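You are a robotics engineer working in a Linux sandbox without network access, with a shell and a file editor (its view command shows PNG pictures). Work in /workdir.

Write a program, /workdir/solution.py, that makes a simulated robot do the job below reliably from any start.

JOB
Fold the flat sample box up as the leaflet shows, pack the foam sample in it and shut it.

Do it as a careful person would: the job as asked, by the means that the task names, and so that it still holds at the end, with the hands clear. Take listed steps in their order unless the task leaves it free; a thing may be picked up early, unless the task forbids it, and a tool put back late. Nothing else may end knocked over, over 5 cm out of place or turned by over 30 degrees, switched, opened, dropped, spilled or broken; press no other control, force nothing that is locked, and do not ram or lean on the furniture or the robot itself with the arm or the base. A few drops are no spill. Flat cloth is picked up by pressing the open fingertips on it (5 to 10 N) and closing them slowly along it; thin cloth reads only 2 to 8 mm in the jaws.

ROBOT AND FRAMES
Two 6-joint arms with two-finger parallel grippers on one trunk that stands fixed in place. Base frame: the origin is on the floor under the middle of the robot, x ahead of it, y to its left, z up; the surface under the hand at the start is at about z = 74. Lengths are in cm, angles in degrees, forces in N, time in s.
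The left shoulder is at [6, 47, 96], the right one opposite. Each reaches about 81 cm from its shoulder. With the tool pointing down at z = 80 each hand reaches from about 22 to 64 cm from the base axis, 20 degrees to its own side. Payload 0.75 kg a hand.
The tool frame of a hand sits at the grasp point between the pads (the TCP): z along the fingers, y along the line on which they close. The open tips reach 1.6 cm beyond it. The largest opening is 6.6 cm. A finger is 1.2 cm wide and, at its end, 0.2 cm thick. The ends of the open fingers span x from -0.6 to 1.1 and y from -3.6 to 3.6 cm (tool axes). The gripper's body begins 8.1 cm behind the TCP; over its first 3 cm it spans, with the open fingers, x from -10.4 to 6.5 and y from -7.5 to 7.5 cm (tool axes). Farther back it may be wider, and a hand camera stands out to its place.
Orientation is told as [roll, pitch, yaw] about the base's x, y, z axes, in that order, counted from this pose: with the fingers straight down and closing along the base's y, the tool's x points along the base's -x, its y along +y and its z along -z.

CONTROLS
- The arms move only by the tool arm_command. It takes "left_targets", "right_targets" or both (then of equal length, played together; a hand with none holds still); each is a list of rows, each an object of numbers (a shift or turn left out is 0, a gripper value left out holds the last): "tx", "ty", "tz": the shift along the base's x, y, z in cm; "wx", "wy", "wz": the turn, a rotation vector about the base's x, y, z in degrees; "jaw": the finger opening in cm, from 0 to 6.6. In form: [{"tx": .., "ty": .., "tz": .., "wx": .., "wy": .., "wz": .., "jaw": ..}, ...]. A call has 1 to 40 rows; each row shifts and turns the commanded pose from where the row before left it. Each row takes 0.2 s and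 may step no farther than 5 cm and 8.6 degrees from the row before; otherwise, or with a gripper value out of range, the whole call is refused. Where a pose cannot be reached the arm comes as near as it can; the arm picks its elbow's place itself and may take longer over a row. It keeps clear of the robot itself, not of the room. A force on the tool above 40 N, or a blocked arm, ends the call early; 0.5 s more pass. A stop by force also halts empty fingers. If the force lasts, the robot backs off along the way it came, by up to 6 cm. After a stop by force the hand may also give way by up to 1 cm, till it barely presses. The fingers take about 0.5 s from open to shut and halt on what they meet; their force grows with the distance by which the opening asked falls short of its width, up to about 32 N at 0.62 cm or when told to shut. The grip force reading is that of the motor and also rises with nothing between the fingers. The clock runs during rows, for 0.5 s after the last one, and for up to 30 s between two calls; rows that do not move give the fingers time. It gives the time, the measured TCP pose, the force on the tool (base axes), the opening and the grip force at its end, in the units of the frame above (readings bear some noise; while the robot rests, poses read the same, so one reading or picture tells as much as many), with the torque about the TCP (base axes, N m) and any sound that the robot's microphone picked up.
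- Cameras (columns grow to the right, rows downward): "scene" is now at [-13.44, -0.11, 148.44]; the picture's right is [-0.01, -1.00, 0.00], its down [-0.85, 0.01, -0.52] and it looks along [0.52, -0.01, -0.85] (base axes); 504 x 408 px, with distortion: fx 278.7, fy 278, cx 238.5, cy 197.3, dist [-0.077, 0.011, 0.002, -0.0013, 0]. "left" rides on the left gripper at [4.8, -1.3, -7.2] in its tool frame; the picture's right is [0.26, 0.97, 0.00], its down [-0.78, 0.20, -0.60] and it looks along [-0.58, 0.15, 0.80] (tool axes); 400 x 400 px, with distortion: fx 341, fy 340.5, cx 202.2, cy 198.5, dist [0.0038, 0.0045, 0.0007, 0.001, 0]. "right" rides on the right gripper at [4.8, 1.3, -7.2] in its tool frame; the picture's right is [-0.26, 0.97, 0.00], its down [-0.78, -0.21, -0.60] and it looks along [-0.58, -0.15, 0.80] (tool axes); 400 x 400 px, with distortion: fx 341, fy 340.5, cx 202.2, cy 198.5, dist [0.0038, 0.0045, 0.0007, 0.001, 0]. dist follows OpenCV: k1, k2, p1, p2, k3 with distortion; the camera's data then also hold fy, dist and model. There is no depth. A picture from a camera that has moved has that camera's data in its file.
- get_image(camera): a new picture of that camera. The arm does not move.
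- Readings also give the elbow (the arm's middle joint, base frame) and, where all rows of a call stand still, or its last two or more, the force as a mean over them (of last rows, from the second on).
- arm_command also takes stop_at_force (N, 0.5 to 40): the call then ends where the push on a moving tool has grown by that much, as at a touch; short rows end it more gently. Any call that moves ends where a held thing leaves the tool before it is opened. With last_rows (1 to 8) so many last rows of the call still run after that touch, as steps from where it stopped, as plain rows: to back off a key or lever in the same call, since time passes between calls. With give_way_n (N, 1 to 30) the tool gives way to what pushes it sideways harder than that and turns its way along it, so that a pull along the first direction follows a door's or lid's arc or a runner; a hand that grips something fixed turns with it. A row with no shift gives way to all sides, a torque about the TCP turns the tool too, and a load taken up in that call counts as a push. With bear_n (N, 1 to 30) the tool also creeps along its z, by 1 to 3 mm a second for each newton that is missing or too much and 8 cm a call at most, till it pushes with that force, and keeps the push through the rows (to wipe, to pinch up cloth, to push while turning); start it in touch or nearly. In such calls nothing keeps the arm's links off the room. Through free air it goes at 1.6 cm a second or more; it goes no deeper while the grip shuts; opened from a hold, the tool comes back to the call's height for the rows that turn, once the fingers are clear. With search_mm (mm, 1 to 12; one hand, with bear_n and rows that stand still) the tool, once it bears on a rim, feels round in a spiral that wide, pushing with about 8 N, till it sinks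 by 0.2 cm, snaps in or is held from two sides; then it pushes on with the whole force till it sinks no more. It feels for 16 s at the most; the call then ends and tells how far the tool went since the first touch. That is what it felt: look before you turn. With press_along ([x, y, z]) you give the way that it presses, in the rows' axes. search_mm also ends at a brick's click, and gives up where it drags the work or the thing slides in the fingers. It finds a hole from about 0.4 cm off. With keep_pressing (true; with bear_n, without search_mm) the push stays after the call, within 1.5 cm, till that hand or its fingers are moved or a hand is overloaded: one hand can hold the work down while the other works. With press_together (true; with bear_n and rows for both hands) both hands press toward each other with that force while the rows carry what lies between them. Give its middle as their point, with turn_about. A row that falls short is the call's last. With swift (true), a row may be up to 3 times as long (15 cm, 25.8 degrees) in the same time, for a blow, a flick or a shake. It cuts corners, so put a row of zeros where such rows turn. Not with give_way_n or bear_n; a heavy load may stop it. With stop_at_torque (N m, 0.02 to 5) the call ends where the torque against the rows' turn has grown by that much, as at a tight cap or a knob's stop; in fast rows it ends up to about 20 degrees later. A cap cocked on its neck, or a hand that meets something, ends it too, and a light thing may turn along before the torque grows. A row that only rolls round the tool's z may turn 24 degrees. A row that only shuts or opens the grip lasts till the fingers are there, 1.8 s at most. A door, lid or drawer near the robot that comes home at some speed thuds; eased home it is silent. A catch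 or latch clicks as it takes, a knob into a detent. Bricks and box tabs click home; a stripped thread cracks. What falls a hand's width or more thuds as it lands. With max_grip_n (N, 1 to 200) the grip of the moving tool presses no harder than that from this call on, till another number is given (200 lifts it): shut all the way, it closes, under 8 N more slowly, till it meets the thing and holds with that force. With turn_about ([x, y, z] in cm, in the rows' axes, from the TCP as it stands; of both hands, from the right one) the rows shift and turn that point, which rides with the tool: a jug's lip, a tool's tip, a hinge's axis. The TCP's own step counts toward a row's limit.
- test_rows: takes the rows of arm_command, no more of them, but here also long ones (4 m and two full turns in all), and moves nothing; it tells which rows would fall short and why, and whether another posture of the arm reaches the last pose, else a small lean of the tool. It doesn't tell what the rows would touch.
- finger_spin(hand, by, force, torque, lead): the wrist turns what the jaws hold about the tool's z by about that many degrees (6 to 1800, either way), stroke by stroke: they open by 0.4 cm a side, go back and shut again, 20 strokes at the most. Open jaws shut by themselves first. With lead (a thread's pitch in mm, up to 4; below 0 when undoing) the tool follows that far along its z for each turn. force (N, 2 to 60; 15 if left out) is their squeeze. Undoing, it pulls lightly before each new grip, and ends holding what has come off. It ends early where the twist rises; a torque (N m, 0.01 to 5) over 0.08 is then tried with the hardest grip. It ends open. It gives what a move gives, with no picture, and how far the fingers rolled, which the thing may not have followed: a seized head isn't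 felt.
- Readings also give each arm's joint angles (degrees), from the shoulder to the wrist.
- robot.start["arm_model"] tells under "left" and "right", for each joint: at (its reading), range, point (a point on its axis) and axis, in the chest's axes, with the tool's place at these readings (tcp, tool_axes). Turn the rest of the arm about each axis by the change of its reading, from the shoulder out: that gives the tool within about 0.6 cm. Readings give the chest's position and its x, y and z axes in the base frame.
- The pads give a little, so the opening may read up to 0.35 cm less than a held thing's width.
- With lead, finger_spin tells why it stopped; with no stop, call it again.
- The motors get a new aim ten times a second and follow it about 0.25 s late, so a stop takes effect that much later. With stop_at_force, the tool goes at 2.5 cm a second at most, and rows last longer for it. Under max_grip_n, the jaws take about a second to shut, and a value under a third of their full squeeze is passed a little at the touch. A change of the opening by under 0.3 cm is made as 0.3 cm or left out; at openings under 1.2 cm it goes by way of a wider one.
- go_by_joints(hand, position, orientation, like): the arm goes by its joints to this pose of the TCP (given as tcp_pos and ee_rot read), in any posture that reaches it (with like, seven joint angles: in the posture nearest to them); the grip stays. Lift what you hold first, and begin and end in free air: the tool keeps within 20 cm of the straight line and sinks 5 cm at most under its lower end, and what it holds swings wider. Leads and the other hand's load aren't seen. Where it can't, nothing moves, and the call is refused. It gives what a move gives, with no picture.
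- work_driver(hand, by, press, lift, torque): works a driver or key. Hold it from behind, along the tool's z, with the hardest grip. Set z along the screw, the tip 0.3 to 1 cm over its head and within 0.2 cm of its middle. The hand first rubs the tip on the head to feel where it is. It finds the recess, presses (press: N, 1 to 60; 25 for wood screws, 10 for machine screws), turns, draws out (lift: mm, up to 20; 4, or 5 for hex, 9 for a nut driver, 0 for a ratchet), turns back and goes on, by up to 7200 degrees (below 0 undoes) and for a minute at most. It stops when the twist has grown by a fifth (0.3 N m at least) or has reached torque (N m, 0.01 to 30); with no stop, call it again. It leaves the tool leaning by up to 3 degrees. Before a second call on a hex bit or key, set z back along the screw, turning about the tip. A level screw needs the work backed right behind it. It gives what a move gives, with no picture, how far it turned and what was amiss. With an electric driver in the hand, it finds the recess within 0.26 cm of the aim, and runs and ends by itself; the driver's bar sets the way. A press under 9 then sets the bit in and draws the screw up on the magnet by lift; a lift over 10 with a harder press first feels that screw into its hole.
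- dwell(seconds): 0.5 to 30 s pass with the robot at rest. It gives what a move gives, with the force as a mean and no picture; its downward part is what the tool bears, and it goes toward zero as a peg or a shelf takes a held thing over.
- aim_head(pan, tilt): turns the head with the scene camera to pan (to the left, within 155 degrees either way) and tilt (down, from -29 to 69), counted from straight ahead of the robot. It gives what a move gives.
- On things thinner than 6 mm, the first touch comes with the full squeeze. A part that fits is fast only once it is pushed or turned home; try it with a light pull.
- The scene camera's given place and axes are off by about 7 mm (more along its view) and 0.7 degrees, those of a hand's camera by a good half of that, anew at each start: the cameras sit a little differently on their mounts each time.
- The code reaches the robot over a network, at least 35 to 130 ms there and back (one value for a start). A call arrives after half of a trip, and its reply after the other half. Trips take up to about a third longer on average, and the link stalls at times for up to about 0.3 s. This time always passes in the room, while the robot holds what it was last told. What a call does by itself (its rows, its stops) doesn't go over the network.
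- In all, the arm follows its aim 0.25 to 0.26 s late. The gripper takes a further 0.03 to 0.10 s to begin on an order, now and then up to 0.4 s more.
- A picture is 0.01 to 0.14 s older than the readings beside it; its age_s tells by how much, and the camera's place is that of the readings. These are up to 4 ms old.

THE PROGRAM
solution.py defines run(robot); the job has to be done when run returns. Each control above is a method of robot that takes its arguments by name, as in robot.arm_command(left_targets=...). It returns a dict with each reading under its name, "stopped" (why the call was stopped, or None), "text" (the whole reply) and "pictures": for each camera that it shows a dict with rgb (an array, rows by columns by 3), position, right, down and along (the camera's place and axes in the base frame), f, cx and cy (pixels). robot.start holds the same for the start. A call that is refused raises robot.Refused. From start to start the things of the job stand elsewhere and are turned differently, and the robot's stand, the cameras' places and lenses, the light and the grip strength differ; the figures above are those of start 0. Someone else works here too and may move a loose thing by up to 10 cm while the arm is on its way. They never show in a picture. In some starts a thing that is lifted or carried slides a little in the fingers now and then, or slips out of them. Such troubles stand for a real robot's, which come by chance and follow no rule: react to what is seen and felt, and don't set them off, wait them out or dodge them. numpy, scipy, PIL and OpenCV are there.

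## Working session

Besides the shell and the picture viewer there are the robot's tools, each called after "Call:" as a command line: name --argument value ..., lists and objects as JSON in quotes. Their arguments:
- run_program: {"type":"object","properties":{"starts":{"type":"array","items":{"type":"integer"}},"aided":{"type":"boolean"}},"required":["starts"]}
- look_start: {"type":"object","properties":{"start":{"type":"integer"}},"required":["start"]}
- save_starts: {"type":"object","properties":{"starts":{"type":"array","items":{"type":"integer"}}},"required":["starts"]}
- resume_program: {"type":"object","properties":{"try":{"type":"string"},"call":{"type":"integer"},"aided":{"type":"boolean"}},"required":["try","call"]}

Start 0 reads:
clock: 0.0
left_tcp_pos: [27.43, 9.51, 106.27]
left_ee_rot: [0.6, 0.3, 0.0]
left_force: [-0.6, 0.8, -0.9]
left_moment: [-0.01, 0.01, 0.04]
left_opening: 6.6
left_finger_force: 0.0
left_joint angles: [60.3, 15.2, 0.0, 69.4, 0.0, 96.2, 60.2]
left_elbow: [12.71, 35.19, 123.41]
right_tcp_pos: [36.98, -19.52, 102.06]
right_ee_rot: [-0.4, 0.4, 0.2]
right_force: [0.2, 0.8, -0.4]
right_moment: [-0.02, -0.03, -0.03]
right_opening: 6.6
right_finger_force: 0.1
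right_joint angles: [41.6, 11.2, 0.0, 83.0, 0.0, 86.3, 41.4]
right_elbow: [14.82, -39.21, 124.29]
chest position: [0.01, -0.0, 96.0]
chest axes: [[1.0, 0.0004, 0.0], [-0.0004, 1.0, 0.0], [0.0, 0.0, 1.0]]
head pan, tilt: [-0.9, 58.5]
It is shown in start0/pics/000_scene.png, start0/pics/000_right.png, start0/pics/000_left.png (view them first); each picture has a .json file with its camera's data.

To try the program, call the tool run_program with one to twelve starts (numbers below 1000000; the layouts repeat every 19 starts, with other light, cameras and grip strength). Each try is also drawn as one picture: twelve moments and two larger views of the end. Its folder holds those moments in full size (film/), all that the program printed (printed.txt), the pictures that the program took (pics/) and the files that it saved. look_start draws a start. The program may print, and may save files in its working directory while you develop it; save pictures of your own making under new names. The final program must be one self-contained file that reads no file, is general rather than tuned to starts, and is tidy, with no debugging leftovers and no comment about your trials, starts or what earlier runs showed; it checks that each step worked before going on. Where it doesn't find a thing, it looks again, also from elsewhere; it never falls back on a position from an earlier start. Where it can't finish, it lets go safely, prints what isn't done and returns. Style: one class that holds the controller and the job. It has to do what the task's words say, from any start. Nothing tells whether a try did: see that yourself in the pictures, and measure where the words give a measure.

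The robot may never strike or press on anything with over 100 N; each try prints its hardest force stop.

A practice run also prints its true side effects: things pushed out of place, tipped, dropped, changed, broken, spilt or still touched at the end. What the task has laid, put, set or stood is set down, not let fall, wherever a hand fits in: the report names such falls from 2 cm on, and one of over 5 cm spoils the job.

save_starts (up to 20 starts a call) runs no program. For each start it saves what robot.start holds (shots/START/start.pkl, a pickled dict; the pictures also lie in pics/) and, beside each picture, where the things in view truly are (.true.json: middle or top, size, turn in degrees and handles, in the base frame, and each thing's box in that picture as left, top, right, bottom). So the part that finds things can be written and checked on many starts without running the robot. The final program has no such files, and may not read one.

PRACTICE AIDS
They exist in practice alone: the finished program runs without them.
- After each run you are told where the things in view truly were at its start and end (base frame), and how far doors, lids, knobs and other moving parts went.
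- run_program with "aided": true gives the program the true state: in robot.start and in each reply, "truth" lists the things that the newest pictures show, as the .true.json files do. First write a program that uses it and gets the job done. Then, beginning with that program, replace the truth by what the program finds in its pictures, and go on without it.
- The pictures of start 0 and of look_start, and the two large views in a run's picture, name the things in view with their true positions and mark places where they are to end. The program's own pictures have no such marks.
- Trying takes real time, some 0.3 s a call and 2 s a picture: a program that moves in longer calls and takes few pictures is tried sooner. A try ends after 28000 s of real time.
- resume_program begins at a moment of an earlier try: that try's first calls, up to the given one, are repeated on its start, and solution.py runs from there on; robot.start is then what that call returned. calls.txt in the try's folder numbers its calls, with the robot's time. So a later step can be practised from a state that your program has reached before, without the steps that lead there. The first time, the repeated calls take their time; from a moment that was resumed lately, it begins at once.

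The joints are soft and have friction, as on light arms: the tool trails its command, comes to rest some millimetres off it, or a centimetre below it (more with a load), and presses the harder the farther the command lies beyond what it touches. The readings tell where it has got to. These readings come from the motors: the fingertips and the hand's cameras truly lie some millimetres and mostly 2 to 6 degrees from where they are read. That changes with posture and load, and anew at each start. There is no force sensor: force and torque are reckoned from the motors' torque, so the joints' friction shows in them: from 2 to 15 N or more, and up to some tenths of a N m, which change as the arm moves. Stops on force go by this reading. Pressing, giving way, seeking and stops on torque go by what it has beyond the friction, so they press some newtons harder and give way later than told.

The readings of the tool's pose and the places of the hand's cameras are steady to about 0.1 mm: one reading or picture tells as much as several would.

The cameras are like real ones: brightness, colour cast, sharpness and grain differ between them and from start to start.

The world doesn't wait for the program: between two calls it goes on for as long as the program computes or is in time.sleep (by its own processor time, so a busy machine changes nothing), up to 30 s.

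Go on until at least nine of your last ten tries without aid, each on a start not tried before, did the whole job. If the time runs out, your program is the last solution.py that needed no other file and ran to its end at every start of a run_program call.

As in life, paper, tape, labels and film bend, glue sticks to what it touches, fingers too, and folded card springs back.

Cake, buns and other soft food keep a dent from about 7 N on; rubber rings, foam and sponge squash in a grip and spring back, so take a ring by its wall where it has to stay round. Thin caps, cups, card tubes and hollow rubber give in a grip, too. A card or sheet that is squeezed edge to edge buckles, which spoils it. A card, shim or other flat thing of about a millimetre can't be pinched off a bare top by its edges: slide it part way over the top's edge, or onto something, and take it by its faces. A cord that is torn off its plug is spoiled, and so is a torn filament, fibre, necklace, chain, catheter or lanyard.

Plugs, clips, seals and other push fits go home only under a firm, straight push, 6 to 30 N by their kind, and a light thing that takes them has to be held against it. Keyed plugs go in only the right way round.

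```bash
cd /workdir; ls -laR . | head -50; cat start0/pics/*.json; nproc; free -g; python3 --version
```

```text
.:
total 16
drwxr-xr-x  4 agent agent 4096 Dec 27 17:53 .
drwxr-xr-x 22 root  root  4096 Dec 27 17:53 ..
drwxr-xr-x  2 agent agent 4096 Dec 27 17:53 pics
drwxr-xr-x  3 agent agent 4096 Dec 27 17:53 start0

./pics:
total 8
drwxr-xr-x 2 agent agent 4096 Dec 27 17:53 .
drwxr-xr-x 4 agent agent 4096 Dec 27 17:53 ..

./start0:
total 12
drwxr-xr-x 3 agent agent 4096 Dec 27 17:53 .
drwxr-xr-x 4 agent agent 4096 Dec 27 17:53 ..
drwxr-xr-x 2 agent agent 4096 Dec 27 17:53 pics

./start0/pics:
total 736
drwxr-xr-x 2 agent agent   4096 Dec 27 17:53 .
drwxr-xr-x 3 agent agent   4096 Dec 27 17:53 ..
-rw-r--r-- 1 agent agent    270 Jan  1  1970 000_left.json
-rw-r--r-- 1 agent agent 242895 Jan  1  1970 000_left.png
-rw-r--r-- 1 agent agent    275 Jan  1  1970 000_right.json
-rw-r--r-- 1 agent agent 220264 Jan  1  1970 000_right.png
-rw-r--r-- 1 agent agent    274 Jan  1  1970 000_scene.json
-rw-r--r-- 1 agent agent 262971 Jan  1  1970 000_scene.png
{"position": [22.69, 8.13, 113.45], "right": [-0.2551, 0.9668, 0.0123], "down": [0.7796, 0.1982, 0.594], "along": [0.5719, 0.1611, -0.8043], "f": 341.0, "cx": 202.2, "cy": 198.5, "fy": 340.5, "dist": [0.0038, 0.0045, 0.0007, 0.001, 0], "model": "radial", "age_s": 0.043}{"position": [32.29, -18.16, 109.27], "right": [0.2532, 0.9673, -0.0089], "down": [0.7814, -0.1991, 0.5913], "along": [0.5703, -0.1567, -0.8064], "f": 341.0, "cx": 202.2, "cy": 198.5, "fy": 340.5, "dist": [0.0038, 0.0045, 0.0007, 0.001, 0], "model": "radial", "age_s": 0.044}{"position": [-13.44, -0.11, 148.44], "right": [-0.0146, -0.9999, 0.0], "down": [-0.8523, 0.0125, -0.5229], "along": [0.5228, -0.0077, -0.8524], "f": 278.7, "cx": 238.5, "cy": 197.3, "fy": 278.0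, "dist": [-0.077, 0.011, 0.002, -0.0013, 0], "model": "radial", "age_s": 0.031}2
               total        used        free      shared  buff/cache   available
Mem:               3           0           3           0           0           3
Swap:              0           0           0
Python 3.13.15
```

View /workdir/start0/pics/000_scene.png

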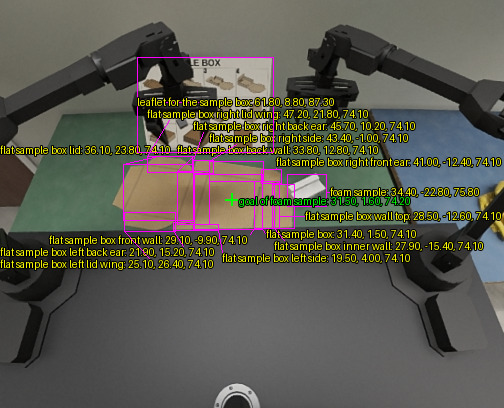

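View /workdir/start0/pics/000_right.png

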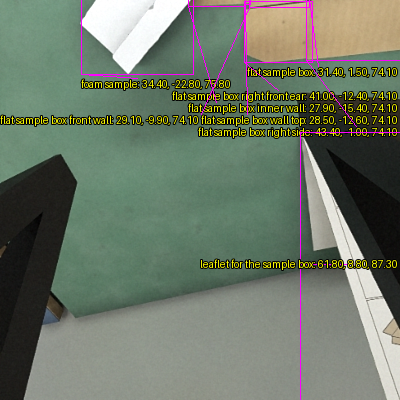

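View /workdir/start0/pics/000_left.png

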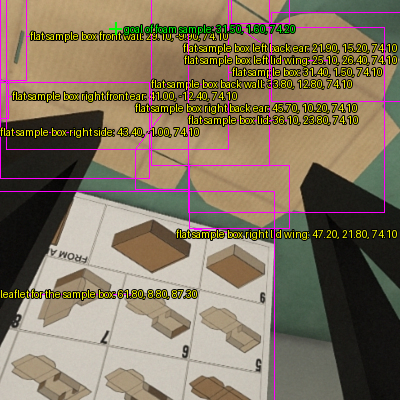

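Call:
save_starts --starts '[0,1,2,3,4,5,6,7,8,9,10,11,12,13,14,15,16,17,18]'

```text
shots/0: start.pkl, pics/000_scene.true.json, pics/000_right.true.json, pics/000_left.true.json
shots/1: start.pkl, pics/000_scene.true.json, pics/000_right.true.json, pics/000_left.true.json
shots/2: start.pkl, pics/000_scene.true.json, pics/000_right.true.json, pics/000_left.true.json
shots/3: start.pkl, pics/000_scene.true.json, pics/000_right.true.json, pics/000_left.true.json
shots/4: start.pkl, pics/000_scene.true.json, pics/000_right.true.json, pics/000_left.true.json
shots/5: start.pkl, pics/000_scene.true.json, pics/000_right.true.json, pics/000_left.true.json
shots/6: start.pkl, pics/000_scene.true.json, pics/000_right.true.json, pics/000_left.true.json
shots/7: start.pkl, pics/000_scene.true.json, pics/000_right.true.json, pics/000_left.true.json
shots/8: start.pkl, pics/000_scene.true.json, pics/000_right.true.json, pics/000_left.true.json
shots/9: start.pkl, pics/000_scene.true.json, pics/000_right.true.json, pics/000_left.true.json
shots/10: start.pkl, pics/000_scene.true.json, pics/000_right.true.json, pics/000_left.true.json
shots/11: start.pkl, pics/000_scene.true.json, pics/000_right.true.json, pics/000_left.true.json
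shots/12: start.pkl, pics/000_scene.true.json, pics/000_right.true.json, pics/000_left.true.json
shots/13: start.pkl, pics/000_scene.true.json, pics/000_right.true.json, pics/000_left.true.json
shots/14: start.pkl, pics/000_scene.true.json, pics/000_right.true.json, pics/000_left.true.json
shots/15: start.pkl, pics/000_scene.true.json, pics/000_right.true.json, pics/000_left.true.json
shots/16: start.pkl, pics/000_scene.true.json, pics/000_right.true.json, pics/000_left.true.json
shots/17: start.pkl, pics/000_scene.true.json, pics/000_right.true.json, pics/000_left.true.json
shots/18: start.pkl, pics/000_scene.true.json, pics/000_right.true.json, pics/000_left.true.json
```

```bash
cd /workdir; ls shots/0 shots/0/pics; cat shots/0/pics/000_scene.true.json; echo; python3 -c "
import pickle
s=pickle.load(open('shots/0/start.pkl','rb'))
for k,v in s.items():
    if k=='pictures':
        for c,p in v.items(): print(c,{a:(b if a!='rgb' else b.shape) for a,b in p.items()})
    else: print(k,':',v)
"; pip list 2>/dev/null
```

```text
shots/0:
pics
start.pkl

shots/0/pics:
000_left.json
000_left.png
000_left.true.json
000_right.json
000_right.png
000_right.true.json
000_scene.json
000_scene.png
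000_scene.true.json
{"time_s": 0.0, "things": [{"name": "flat sample box", "centre": [31.4, 1.5, 74.1], "size": [19.2, 17.9, 0.2], "yaw": -12.0, "tilt": 0, "foot_top_z": [74.0, 74.2], "box": [194, 174, 262, 229]}, {"name": "foam sample", "centre": [34.4, -22.8, 75.8], "size": [11.0, 5.6, 3.4], "yaw": 118.0, "tilt": 1, "foot_top_z": [74.0, 77.7], "box": [287, 174, 326, 206]}, {"name": "flat sample box inside", "top": [31.5, 1.6, 74.2], "size": [16.6, 14.6], "yaw": -12.0}, {"name": "flat sample box right front ear", "centre": [41.0, -12.4, 74.1], "handles": [[40.1, -14.5, 74.1]], "moves": "turns", "axis": [-0.98, 0.2, 0.0], "pivot": [41.6, -9.6, 74.1], "now": -0.0, "shut_open": [90.0, 0.0], "box": [261, 169, 281, 183]}, {"name": "flat sample box inner wall", "centre": [27.9, -15.4, 74.1], "handles": [[27.6, -17.1, 74.1]], "moves": "turns", "axis": [-0.98, 0.2, 0.0], "pivot": [28.4, -12.9, 74.1], "now": -0.0, "shut_open": [90.0, 0.0], "box": [274, 184, 294, 228]}, {"name": "flat sample box wall top", "centre": [28.5, -12.6, 74.1], "moves": "turns", "axis": [-0.98, 0.2, 0.0], "pivot": [28.5, -12.4, 74.1], "now": -0.0, "shut_open": [90.0, 0.0], "box": [272, 184, 279, 228]}, {"name": "flat sample box front wall", "centre": [29.1, -9.9, 74.1], "moves": "turns", "axis": [-0.98, 0.2, 0.0], "pivot": [29.6, -7.3, 74.1], "now": -0.0, "shut_open": [90.0, 0.0], "box": [254, 181, 279, 228]}, {"name": "flat sample box back wall", "centre": [33.8, 12.8, 74.1], "moves": "turns", "axis": [0.98, -0.2, 0.0], "pivot": [33.3, 10.2, 74.1], "now": -0.0, "shut_open": [90.0, 0.0], "box": [177, 171, 209, 224]}, {"name": "flat sample box left back ear", "centre": [21.9, 15.2, 74.1], "handles": [[23.3, 17.1, 74.1]], "moves": "turns", "axis": [0.98, -0.2, 0.0], "pivot": [21.2, 12.5, 74.1], "now": 0.0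, "shut_open": [90.0, 0.0], "box": [173, 222, 194, 230]}, {"name": "flat sample box left side", "centre": [19.5, 4.0, 74.1], "moves": "turns", "axis": [0.2, 0.98, 0.0], "pivot": [22.0, 3.4, 74.1], "now": 0.0, "shut_open": [90.0, 0.0], "box": [193, 224, 218, 230]}, {"name": "flat sample box right side", "centre": [43.4, -1.0, 74.1], "moves": "turns", "axis": [-0.2, -0.98, 0.0], "pivot": [40.8, -0.5, 74.1], "now": 0.0, "shut_open": [90.0, 0.0], "box": [209, 161, 263, 181]}, {"name": "flat sample box lid", "centre": [36.1, 23.8, 74.1], "moves": "turns", "axis": [0.98, -0.2, 0.0], "pivot": [34.3, 15.3, 74.1], "now": 0.0, "shut_open": [90.0, 0.0], "box": [123, 164, 193, 220]}, {"name": "flat sample box left lid wing", "centre": [25.1, 26.4, 74.1], "handles": [[23.7, 28.0, 74.1]], "moves": "turns", "axis": [0.2, 0.98, 0.0], "pivot": [27.0, 25.7, 74.1], "now": 0.0, "shut_open": [90.0, 0.0], "box": [124, 212, 175, 231]}, {"name": "flat sample box right back ear", "centre": [45.7, 10.2, 74.1], "handles": [[45.7, 12.4, 74.1]], "moves": "turns", "axis": [0.98, -0.2, 0.0], "pivot": [45.2, 7.5, 74.1], "now": 0.0, "shut_open": [90.0, 0.0], "box": [193, 160, 213, 173]}, {"name": "flat sample box right lid wing", "centre": [47.2, 21.8, 74.1], "handles": [[49.1, 22.7, 74.1]], "moves": "turns", "axis": [-0.2, -0.98, 0.0], "pivot": [45.1, 21.9, 74.1], "now": 0.0, "shut_open": [90.0, 0.0], "box": [147, 156, 192, 172]}, {"name": "leaflet for the sample box", "centre": [61.8, 8.8, 87.3], "size": [42.0, 19.3, 26.5], "yaw": -92.0, "tilt": 0, "foot_top_z": [74.0, 100.5], "box": [137, 57, 273, 152]}]}
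stopped : None
text : clock: 0.0
left_tcp_pos: [27.43, 9.51, 106.27]
left_ee_rot: [0.6, 0.3, 0.0]
left_force: [-0.6, 0.8, -0.9]
left_moment: [-0.01, 0.01, 0.04]
left_opening: 6.6
left_finger_force: 0.0
left_joint angles: [60.3, 15.2, 0.0, 69.4, 0.0, 96.2, 60.2]
left_elbow: [12.71, 35.19, 123.41]
right_tcp_pos: [36.98, -19.52, 102.06]
right_ee_rot: [-0.4, 0.4, 0.2]
right_force: [0.2, 0.8, -0.4]
right_moment: [-0.02, -0.03, -0.03]
right_opening: 6.6
right_finger_force: 0.1
right_joint angles: [41.6, 11.2, 0.0, 83.0, 0.0, 86.3, 41.4]
right_elbow: [14.82, -39.21, 124.29]
chest position: [0.01, -0.0, 96.0]
chest axes: [[1.0, 0.0004, 0.0], [-0.0004, 1.0, 0.0], [0.0, 0.0, 1.0]]
head pan, tilt: [-0.9, 58.5]
clock : 0.0
left_tcp_pos : [27.43, 9.51, 106.27]
left_ee_rot : [0.6, 0.3, 0.0]
left_force : [-0.6, 0.8, -0.9]
left_moment : [-0.01, 0.01, 0.04]
left_opening : 6.6
left_finger_force : 0.0
left_joint angles : [60.3, 15.2, 0.0, 69.4, 0.0, 96.2, 60.2]
left_elbow : [12.71, 35.19, 123.41]
right_tcp_pos : [36.98, -19.52, 102.06]
right_ee_rot : [-0.4, 0.4, 0.2]
right_force : [0.2, 0.8, -0.4]
right_moment : [-0.02, -0.03, -0.03]
right_opening : 6.6
right_finger_force : 0.1
right_joint angles : [41.6, 11.2, 0.0, 83.0, 0.0, 86.3, 41.4]
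right_elbow : [14.82, -39.21, 124.29]
chest position : [0.01, -0.0, 96.0]
chest axes : [[1.0, 0.0004, 0.0], [-0.0004, 1.0, 0.0], [0.0, 0.0, 1.0]]
head pan, tilt : [-0.9, 58.5]
scene {'position': array([-1.3440e+01, -1.1000e-01,  1.4844e+02]), 'right': array([-0.0146, -0.9999,  0.    ]), 'down': array([-0.8523,  0.0125, -0.5229]), 'along': array([ 0.5228, -0.0077, -0.8524]), 'f': 278.7, 'cx': 238.5, 'cy': 197.3, 'fy': 278.0, 'dist': array([-0.077 ,  0.011 ,  0.002 , -0.0013,  0.    ]), 'model': 'radial', 'age_s': 0.031, 'rgb': (408, 504, 3)}
right {'position': array([ 32.29, -18.16, 109.27]), 'right': array([ 0.2532,  0.9673, -0.0089]), 'down': array([ 0.7814, -0.1991,  0.5913]), 'along': array([ 0.5703, -0.1567, -0.8064]), 'f': 341.0, 'cx': 202.2, 'cy': 198.5, 'fy': 340.5, 'dist': array([0.0038, 0.0045, 0.0007, 0.001 , 0.    ]), 'model': 'radial', 'age_s': 0.044, 'rgb': (400, 400, 3)}
left {'position': array([ 22.69,   8.13, 113.45]), 'right': array([-0.2551,  0.9668,  0.0123]), 'down': array([0.7796, 0.1982, 0.594 ]), 'along': array([ 0.5719,  0.1611, -0.8043]), 'f': 341.0, 'cx': 202.2, 'cy': 198.5, 'fy': 340.5, 'dist': array([0.0038, 0.0045, 0.0007, 0.001 , 0.    ]), 'model': 'radial', 'age_s': 0.043, 'rgb': (400, 400, 3)}
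arm_model : {'left': {'at': [60.28, 15.17, 0.01, 69.39, -0.03, 96.17, 60.16], 'range': [[-175.0, 175.0], [-104.0, 70.0], [0.0, 0.0], [2.0, 178.0], [-175.0, 175.0], [-105.0, 126.0], [-175.0, 175.0]], 'point': [[6.0, 47.0, -4.8], [6.0, 47.0, 0.0], [6.0, 47.0, 0.0], [12.74, 35.19, 27.4], [22.61, 17.9, 29.3], [27.55, 9.26, 30.24], [27.49, 9.37, 19.77]], 'axis': [[0.0, 0.0, -1.0], [0.8684, 0.4958, 0.0], [0.0, 0.0, 0.0], [0.8684, 0.4958, 0.0], [-0.4935, 0.8645, -0.0949], [0.8684, 0.4958, 0.0005], [0.0058, -0.0112, 0.9999]], 'slides': [False, False, False, False, False, False, False], 'tcp': [27.44, 9.48, 10.27], 'tool_axes': [[-1.0, 0.0012, 0.005], [0.0013, 0.9999, 0.0112], [-0.005, 0.0112, -0.9999]]}, 'right': {'at': [41.56, 11.24, 0.0, 83.04, 0.03, 86.35, 41.38], 'range': [[-175.0, 175.0], [-104.0, 70.0], [0.0, 0.0], [2.0, 178.0], [-175.0, 175.0], [-105.0, 126.0], [-175.0, 175.0]], 'point': [[6.0, -47.0, -4.81], [6.0, -47.0, 0.0], [6.0, -47.0, 0.0], [14.75, -39.24, 28.26], [29.67, -26.01, 26.77], [37.13, -19.4, 26.02], [37.04, -19.47, 15.55]], 'axis': [[0.0, 0.0, 1.0], [-0.6634, 0.7483, 0.0], [0.0, 0.0, 0.0], [-0.6634, 0.7483, 0.0], [0.7462, 0.6615, -0.0747], [-0.6634, 0.7483, 0.0005], [-0.0086, -0.007, -0.9999]], 'slides': [False, False, False, False, False, False, False], 'tcp': [36.97, -19.54, 6.05], 'tool_axes': [[-1.0, -0.0023, 0.0078], [-0.0024, 1.0, -0.007], [-0.0078, -0.007, -0.9999]]}}
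```

```bash
cd /workdir; python3 -c "
from PIL import Image
ims=[Image.open(f'shots/{i}/pics/000_scene.png') for i in range(19)]
print([i.size for i in ims])
W=Image.new('RGB',(504*4,300*5))
for i,im in enumerate(ims): W.paste(im.crop((0,0,504,300)),((i%4)*504,(i//4)*300))
W.save('/tmp/all.png')
ims[0].resize((1512,1224),Image.LANCZOS).save('/tmp/s0.png')
"
```

```text
[(504, 408), (504, 408), (504, 408), (504, 408), (504, 408), (504, 408), (504, 408), (504, 408), (504, 408), (504, 408), (504, 408), (504, 408), (504, 408), (504, 408), (504, 408), (504, 408), (504, 408), (504, 408), (504, 408)]
```

View /tmp/all.png

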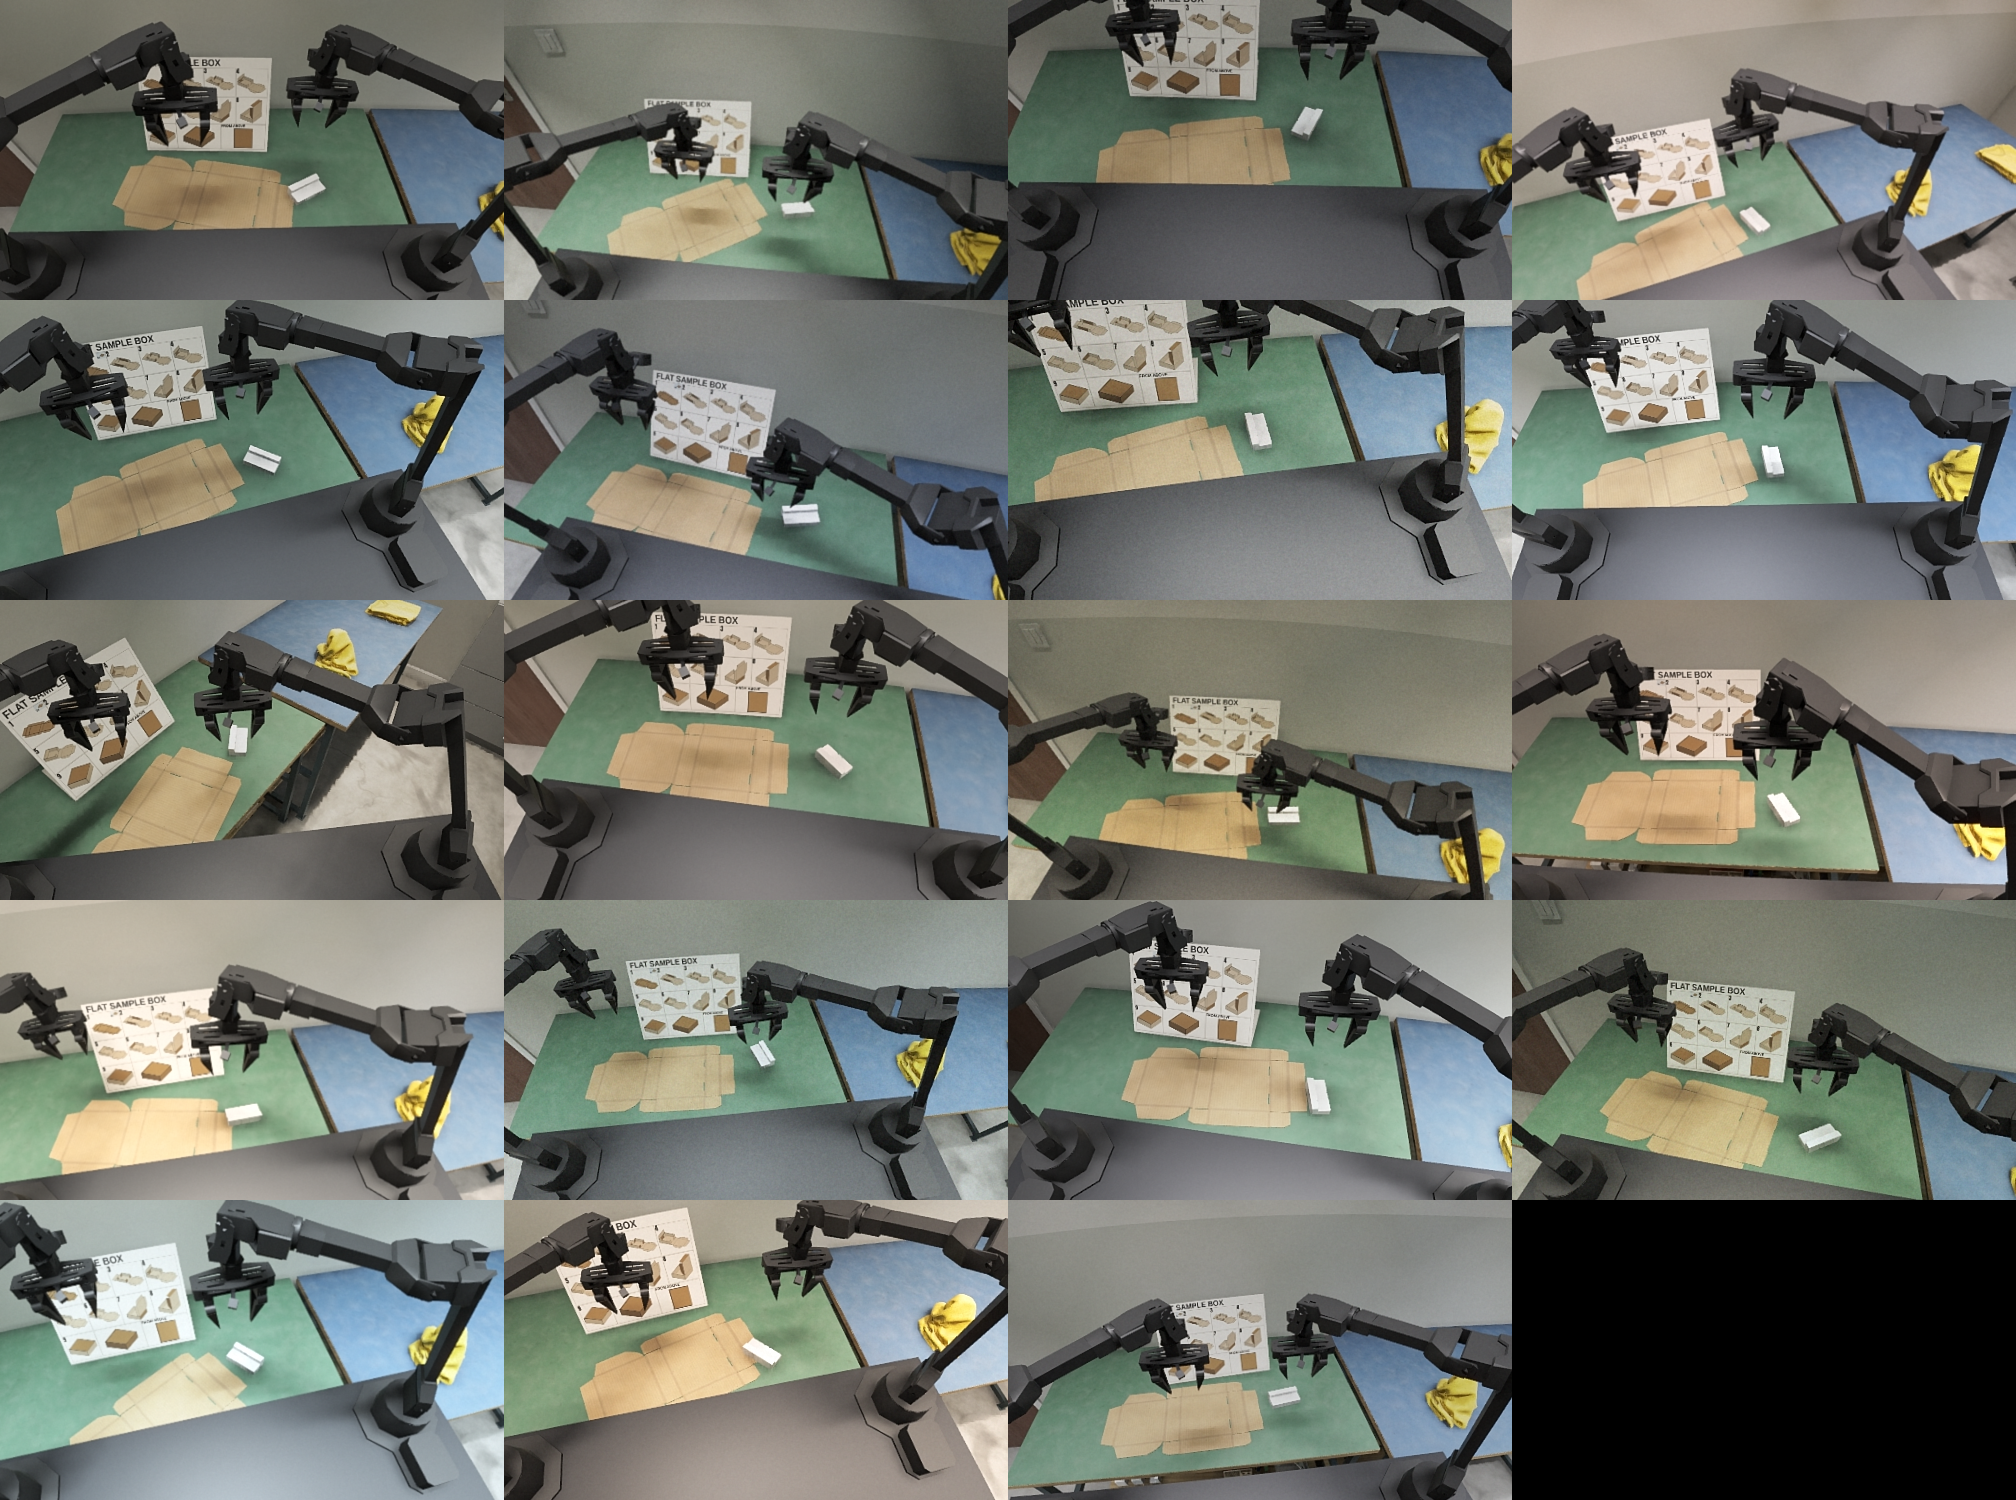

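View /tmp/s0.png

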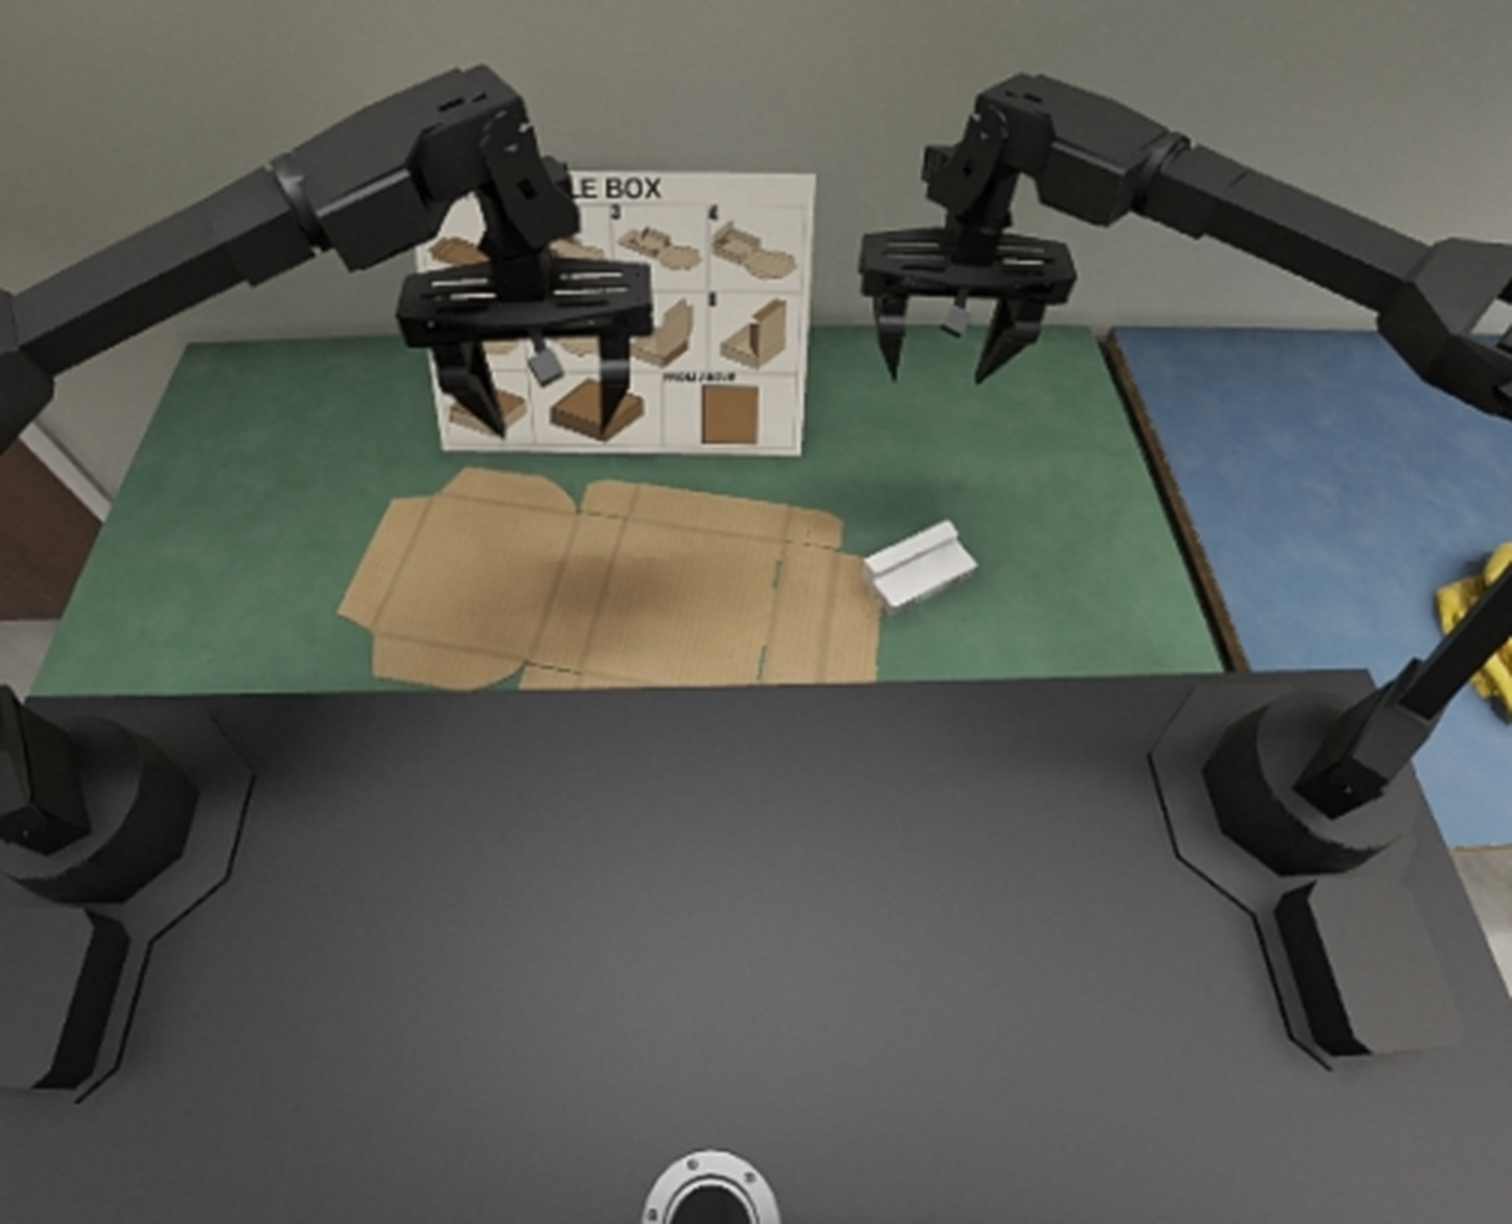

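```bash
cd /workdir; cat > /tmp/tab.py <<'E'
import json,pickle,numpy as np
for i in range(19):
    T={}
    for c in ['scene','left','right']:
        for t in json.load(open(f'shots/{i}/pics/000_{c}.true.json'))['things']: T[t['name']]=t
    s=pickle.load(open(f'shots/{i}/start.pkl','rb'))
    b=T['flat sample box']; f=T['foam sample']; l=T['leaflet for the sample box']; ins=T['flat sample box inside']
    print(i,'box',b['centre'],b['size'],b['yaw'],'in',ins['size'],'foam',f['centre'],f['size'],f['yaw'],'leaf',l['centre'],l['yaw'], 'cam',s['scene']['position'].round(0), s['head pan, tilt'], s['chest position'])
for i in [0,1,2,11]:
    T={}
    for c in ['scene','left','right']:
        for t in json.load(open(f'shots/{i}/pics/000_{c}.true.json'))['things']: T[t['name']]=t
    b=T['flat sample box inside']; c=np.array(b['top']); 
    ax=np.array(T['flat sample box back wall']['axis']); a=np.arctan2(ax[1],ax[0]); a=np.radians(b['yaw'])
    R=np.array([[np.cos(a),np.sin(a),0],[-np.sin(a),np.cos(a),0],[0,0,1]])
    print(i,b)
    for n,t in T.items():
        if 'pivot' in t:
            print('  ',n[16:].ljust(18),'c',(R@(np.array(t['centre'])-c)).round(1),'p',(R@(np.array(t['pivot'])-c)).round(1),'h',[(R@(np.array(h)-c)).round(1) for h in t.get('handles',[])])
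E
python3 /tmp/tab.py; python3 -c "
import importlib
for m in ['numpy','scipy','cv2','PIL','matplotlib','mujoco','torch','sklearn','skimage']:
    try: print(m, importlib.import_module(m).__version__)
    except Exception as e: print(m,'no')
"
```

```text
numpy 2.3.5
scipy 1.16.1
cv2 4.12.0
PIL 12.3.0
matplotlib no
mujoco 3.10.0
torch no
sklearn no
skimage noTraceback (most recent call last):
  File "/tmp/tab.py", line 8, in <module>
    print(i,'box',b['centre'],b['size'],b['yaw'],'in',ins['size'],'foam',f['centre'],f['size'],f['yaw'],'leaf',l['centre'],l['yaw'], 'cam',s['scene']['position'].round(0), s['head pan, tilt'], s['chest position'])
                                                                                                                                           ~^^^^^^^^^
KeyError: 'scene'
```

```bash
cd /workdir; sed -i "s/s\['scene'\]/s['pictures']['scene']/" /tmp/tab.py; python3 /tmp/tab.py
```

```text
0 box [31.4, 1.5, 74.1] [19.2, 17.9, 0.2] -12.0 in [16.6, 14.6] foam [34.4, -22.8, 75.8] [11.0, 5.6, 3.4] 118.0 leaf [61.8, 8.8, 87.3] -92.0 cam [-13.  -0. 148.] [-0.9, 58.5] [0.01, -0.0, 96.0]Traceback (most recent call last):
  File "/tmp/tab.py", line 7, in <module>
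    b=T['flat sample box']; f=T['foam sample']; l=T['leaflet for the sample box']; ins=T['flat sample box inside']
                                                  ~^^^^^^^^^^^^^^^^^^^^^^^^^^^^^^
KeyError: 'leaflet for the sample box'
```

```bash
cd /workdir; sed -i "s/l=T\['leaflet for the sample box'\]/l=T.get('leaflet for the sample box',dict(centre=None,yaw=None))/; s/f=T\['foam sample'\]/f=T.get('foam sample',dict(centre=None,yaw=None,size=None))/" /tmp/tab.py; python3 /tmp/tab.py
```

```text
0 box [31.4, 1.5, 74.1] [19.2, 17.9, 0.2] -12.0 in [16.6, 14.6] foam [34.4, -22.8, 75.8] [11.0, 5.6, 3.4] 118.0 leaf [61.8, 8.8, 87.3] -92.0 cam [-13.  -0. 148.] [-0.9, 58.5] [0.01, -0.0, 96.0]
1 box [40.9, 18.4, 74.1] [19.2, 17.9, 0.2] 31.0 in [16.6, 14.6] foam [46.0, -14.0, 75.7] [11.0, 5.6, 3.4] -79.0 leaf None None cam [-12.   1. 150.] [5.8, 49.7] [0.0, -0.0, 96.0]
2 box [30.5, 9.8, 74.1] [19.2, 17.9, 0.2] 8.0 in [16.6, 14.6] foam [43.5, -16.6, 75.7] [11.0, 5.6, 3.4] -27.0 leaf [63.7, 19.7, 87.3] -93.0 cam [-14.   0. 148.] [1.0, 66.0] [-0.0, 0.01, 95.99]
3 box [32.1, 6.4, 74.1] [19.2, 17.9, 0.2] 14.0 in [16.6, 14.6] foam [33.4, -19.2, 75.7] [11.0, 5.6, 3.4] -160.0 leaf [59.8, 8.3, 87.3] -92.0 cam [-13.  -3. 150.] [-19.5, 50.6] [0.0, 0.01, 96.0]
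4 box [36.2, 4.1, 74.1] [19.2, 17.9, 0.2] 10.0 in [16.6, 14.6] foam [36.8, -24.4, 75.7] [11.0, 5.6, 3.4] 47.0 leaf None None cam [-14.  -2. 148.] [-15.7, 60.6] [-0.0, -0.01, 95.99]
5 box [32.0, 28.4, 74.1] [19.2, 17.9, 0.2] -6.0 in [16.6, 14.6] foam [38.2, -4.1, 75.7] [11.0, 5.6, 3.4] 107.0 leaf [61.3, 31.2, 87.3] -95.0 cam [-13.   2. 149.] [13.1, 53.3] [-0.0, 0.01, 95.99]
6 box [27.3, 14.5, 74.1] [19.2, 17.9, 0.2] 10.0 in [16.6, 14.6] foam [35.4, -12.2, 75.7] [11.0, 5.6, 3.4] -176.0 leaf [60.1, 24.4, 87.3] -94.0 cam [-15.  -1. 147.] [-8.5, 67.2] [-0.02, -0.01, 95.99]
7 box [34.3, 19.0, 74.1] [19.2, 17.9, 0.2] 17.0 in [16.6, 14.6] foam [37.7, -7.3, 75.7] [11.0, 5.6, 3.4] -173.0 leaf [65.1, 32.9, 87.3] -83.0 cam [-14.  -0. 148.] [-0.4, 62.1] [-0.01, 0.01, 95.98]
8 box [35.4, 11.3, 74.1] [19.2, 17.9, 0.2] 61.0 in [16.6, 14.6] foam [56.3, -8.9, 75.7] [11.0, 5.6, 3.4] 170.0 leaf [61.0, 33.6, 87.3] -44.0 cam [-13.  -1. 149.] [-6.5, 57.2] [0.01, 0.0, 96.01]
9 box [35.4, 13.5, 74.1] [19.2, 17.9, 0.2] 2.0 in [16.6, 14.6] foam [39.8, -20.0, 75.7] [11.0, 5.6, 3.4] -135.0 leaf None None cam [-14.   1. 148.] [7.6, 62.7] [0.01, 0.01, 96.0]
10 box [32.6, 22.8, 74.1] [19.2, 17.9, 0.2] 12.0 in [16.6, 14.6] foam [39.5, -5.2, 75.7] [11.0, 5.6, 3.4] 98.0 leaf [67.3, 20.8, 87.3] -87.0 cam [-13.   1. 149.] [8.1, 51.1] [-0.01, -0.0, 96.01]
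11 box [45.9, 21.3, 74.1] [19.2, 17.9, 0.2] 2.0 in [16.6, 14.6] foam [44.0, -7.1, 75.7] [11.0, 5.6, 3.4] -152.0 leaf None None cam [-13.   0. 150.] [2.7, 50.6] [-0.01, 0.02, 95.98]
12 box [29.6, 12.5, 74.1] [19.2, 17.9, 0.2] -10.0 in [16.6, 14.6] foam [33.2, -11.8, 75.8] [11.0, 5.6, 3.4] -87.0 leaf [60.9, 13.1, 87.3] -88.0 cam [-13.  -1. 149.] [-10.2, 54.4] [-0.01, -0.01, 95.99]
13 box [40.2, 16.4, 74.1] [19.2, 17.9, 0.2] -3.0 in [16.6, 14.6] foam [46.0, -15.2, 75.7] [11.0, 5.6, 3.4] 17.0 leaf None None cam [-14.  -1. 148.] [-7.2, 60.6] [0.01, 0.02, 96.0]
14 box [39.9, 11.3, 74.1] [19.2, 17.9, 0.2] 6.0 in [16.6, 14.6] foam [37.8, -12.0, 75.8] [11.0, 5.6, 3.4] -169.0 leaf [65.5, 31.3, 87.3] -92.0 cam [-13.   1. 149.] [9.3, 57.0] [-0.01, 0.0, 96.01]
15 box [35.1, 24.2, 74.1] [19.2, 17.9, 0.2] -8.0 in [16.6, 14.6] foam [35.6, -9.3, 75.7] [11.0, 5.6, 3.4] -56.0 leaf None None cam [-13.   2. 149.] [11.0, 51.8] [0.0, 0.01, 96.01]
16 box [26.9, 8.0, 74.1] [19.2, 17.9, 0.2] 30.0 in [16.6, 14.6] foam [38.3, -15.2, 75.7] [11.0, 5.6, 3.4] 40.0 leaf [60.6, 19.9, 87.3] -90.0 cam [-14.  -2. 148.] [-13.3, 61.0] [-0.0, -0.0, 96.01]
17 box [35.8, 1.5, 74.1] [19.2, 17.9, 0.2] 15.0 in [16.6, 14.6] foam [33.1, -18.4, 75.9] [11.0, 5.6, 3.4] -139.0 leaf [65.4, 16.6, 87.3] -85.0 cam [-14.  -1. 148.] [-12.0, 64.4] [0.0, 0.01, 96.01]
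18 box [46.6, 9.0, 74.1] [19.2, 17.9, 0.2] 2.0 in [16.6, 14.6] foam [50.0, -20.4, 75.7] [11.0, 5.6, 3.4] 99.0 leaf None None cam [-12.  -1. 150.] [-5.7, 49.8] [-0.01, 0.01, 96.0]
0 {'name': 'flat sample box inside', 'top': [31.5, 1.6, 74.2], 'size': [16.6, 14.6], 'yaw': -12.0}
   right front ear    c [ 12.2 -11.7  -0.1] p [12.2 -8.9 -0.1] h [array([ 11.8, -14. ,  -0.1])]
   inner wall         c [  0.  -17.4  -0.1] p [ -0.  -14.8  -0.1] h [array([  0.1, -19.1,  -0.1])]
   wall top           c [  0.  -14.5  -0.1] p [ -0.  -14.3  -0.1] h []
   front wall         c [  0.  -11.7  -0.1] p [-0.  -9.1 -0.1] h []
   back wall          c [-0.1 11.4 -0.1] p [-0.   8.8 -0.1] h []
   left back ear      c [-12.2  11.3  -0.1] p [-12.3   8.5  -0.1] h [array([-11.2,  13.5,  -0.1])]
   left side          c [-12.2  -0.1  -0.1] p [-9.7 -0.2 -0.1] h []
   right side         c [12.2 -0.1 -0.1] p [ 9.5 -0.1 -0.1] h []
   lid                c [-0.1 22.7 -0.1] p [-0.1 14.  -0.1] h []
   left lid wing      c [-11.4  22.9  -0.1] p [-9.4 22.6 -0.1] h [array([-13.1,  24.2,  -0.1])]
   right back ear     c [12.1 11.4 -0.1] p [12.2  8.6 -0.1] h [array([11.6, 13.5, -0.1])]
   right lid wing     c [11.2 23.  -0.1] p [ 9.1 22.7 -0.1] h [array([12.8, 24.3, -0.1])]
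1 {'name': 'flat sample box inside', 'top': [40.9, 18.5, 74.2], 'size': [16.6, 14.6], 'yaw': 31.0}
   back wall          c [-0.1 11.5 -0.1] p [-0.   8.9 -0.1] h []
   left side          c [-12.2  -0.1  -0.1] p [-9.7 -0.1 -0.1] h []
   left back ear      c [-12.2  11.3  -0.1] p [-12.3   8.6  -0.1] h [array([-11.2,  13.5,  -0.1])]
   right side         c [12.2 -0.1 -0.1] p [ 9.6 -0.  -0.1] h []
   right back ear     c [12.1 11.4 -0.1] p [12.2  8.7 -0.1] h [array([11.6, 13.5, -0.1])]
   front wall         c [ -0.  -11.7  -0.1] p [ 0.  -9.1 -0.1] h []
   lid                c [-0.1 22.7 -0.1] p [-0.1 14.  -0.1] h []
   left front ear     c [-12.1 -11.8  -0.1] p [-12.2  -8.9  -0.1] h [array([-11.1, -14.1,  -0.1])]
   wall top           c [  0.  -14.5  -0.1] p [  0.1 -14.3  -0.1] h []
   left lid wing      c [-11.5  23.   -0.1] p [-9.4 22.7 -0.1] h [array([-13.1,  24.2,  -0.1])]
   right front ear    c [ 12.2 -11.7  -0.1] p [12.2 -8.8 -0.1] h [array([ 11.8, -14. ,  -0.1])]
   inner wall         c [  0.  -17.3  -0.1] p [  0.  -14.7  -0.1] h [array([  0.1, -19.1,  -0.1])]
   right lid wing     c [11.2 23.1 -0.1] p [ 9.1 22.8 -0.1] h [array([12.8, 24.4, -0.1])]
2 {'name': 'flat sample box inside', 'top': [30.5, 9.9, 74.2], 'size': [16.6, 14.6], 'yaw': 8.0}
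   right back ear     c [12.2 11.4 -0.1] p [12.2  8.6 -0.1] h [array([11.8, 13.5, -0.1])]
   right side         c [12.2 -0.1 -0.1] p [ 9.6 -0.1 -0.1] h []
   right lid wing     c [11.4 23.  -0.1] p [ 9.4 22.7 -0.1] h [array([13. , 24.2, -0.1])]
   back wall          c [ 0.  11.5 -0.1] p [ 0.   8.9 -0.1] h []
   lid                c [ 0.1 22.7 -0.1] p [ 0.1 14.1 -0.1] h []
   inner wall         c [ -0.1 -17.3  -0.1] p [ -0.1 -14.7  -0.1] h [array([ -0.1, -19.1,  -0.1])]
   wall top           c [ -0.  -14.4  -0.1] p [ -0.1 -14.2  -0.1] h []
   front wall         c [ -0.  -11.6  -0.1] p [-0.1 -9.1 -0.1] h []
   right front ear    c [ 12.1 -11.8  -0.1] p [12.2 -8.8 -0.1] h [array([ 11.7, -14.1,  -0.1])]
   lid flap           c [ 0.1 33.5 -0.1] p [ 0.1 31.3 -0.1] h [array([ 0.1, 35. , -0.1])]
11 {'name': 'flat sample box inside', 'top': [45.9, 21.4, 74.2], 'size': [16.6, 14.6], 'yaw': 2.0}
   left side          c [-12.2  -0.2  -0.1] p [-9.6 -0.2 -0.1] h []
   left back ear      c [-12.3  11.3  -0.1] p [-12.3   8.5  -0.1] h [array([-11.2,  13.5,  -0.1])]
   left front ear     c [-12.1 -11.8  -0.1] p [-12.2  -8.9  -0.1] h [array([-11. , -14.1,  -0.1])]
   back wall          c [-0.1 11.5 -0.1] p [-0.1  8.9 -0.1] h []
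   inner wall         c [  0.1 -17.3  -0.1] p [  0.1 -14.7  -0.1] h [array([  0.1, -19. ,  -0.1])]
   wall top           c [  0.1 -14.5  -0.1] p [  0.1 -14.2  -0.1] h []
   left lid wing      c [-11.5  23.   -0.1] p [-9.4 22.6 -0.1] h [array([-13.2,  24.2,  -0.1])]
   front wall         c [  0.1 -11.6  -0.1] p [ 0.1 -9.  -0.1] h []
   lid                c [-0.2 22.7 -0.1] p [-0.1 14.1 -0.1] h []
   right side         c [12.2  0.1 -0.1] p [ 9.6 -0.  -0.1] h []
   right back ear     c [12.1 11.5 -0.1] p [12.2  8.8 -0.1] h [array([11.6, 13.6, -0.1])]
   right front ear    c [ 12.3 -11.6  -0.1] p [12.3 -8.7 -0.1] h [array([ 11.8, -13.9,  -0.1])]
```

```bash
cd /workdir; cat > solution.py <<'E'
import numpy as np, pickle
from scipy.spatial.transform import Rotation as Rot
R0=np.diag([-1.,1,-1])
def rpy(v): return Rot.from_euler('xyz',v,degrees=True).as_matrix()@R0
def run(robot):
    st=robot.start
    P={h:np.array(st[h+'_tcp_pos']) for h in('left','right')}
    R={h:rpy(st[h+'_ee_rot']) for h in('left','right')}
    def go(h,p,r,jaw=None):
        p=np.array(p,float); Rn=rpy(r)
        w=Rot.from_matrix(Rn@R[h].T).as_rotvec(degrees=True); d=p-P[h]
        n=int(max(np.linalg.norm(d)/3,np.linalg.norm(w)/6,1))+1
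        row=dict(tx=d[0]/n,ty=d[1]/n,tz=d[2]/n,wx=w[0]/n,wy=w[1]/n,wz=w[2]/n)
        if jaw is not None: row['jaw']=jaw
        o=robot.arm_command(**{h+'_targets':[row]*n})
        P[h]=p;R[h]=Rn
        print(o['text']); print(list(o.keys()), list(o.get('pictures',{}).keys()))
        return o
    print([t['name'] for t in st['truth']])
    go('right',[35,-30,105],[0,0,0])
    go('left',[36,6,96],[0,-35,-10])
    o=robot.get_image(camera='left'); print(o['text'])
    go('left',[43,14,98],[0,-35,-10])
    o=robot.get_image(camera='left')
    go('left',[43,0,98],[0,-35,-10])
    o=robot.get_image(camera='left')
    go('left',[40,14,88],[0,-35,-10])
    o=robot.get_image(camera='left')
    go('left',[40,0,88],[0,-35,-10])
    o=robot.get_image(camera='left')
    go('left',[30,35,105],[0,0,0])
    o=robot.get_image(camera='scene')
    print(o['text'])
E
```

```text
(no output)
```

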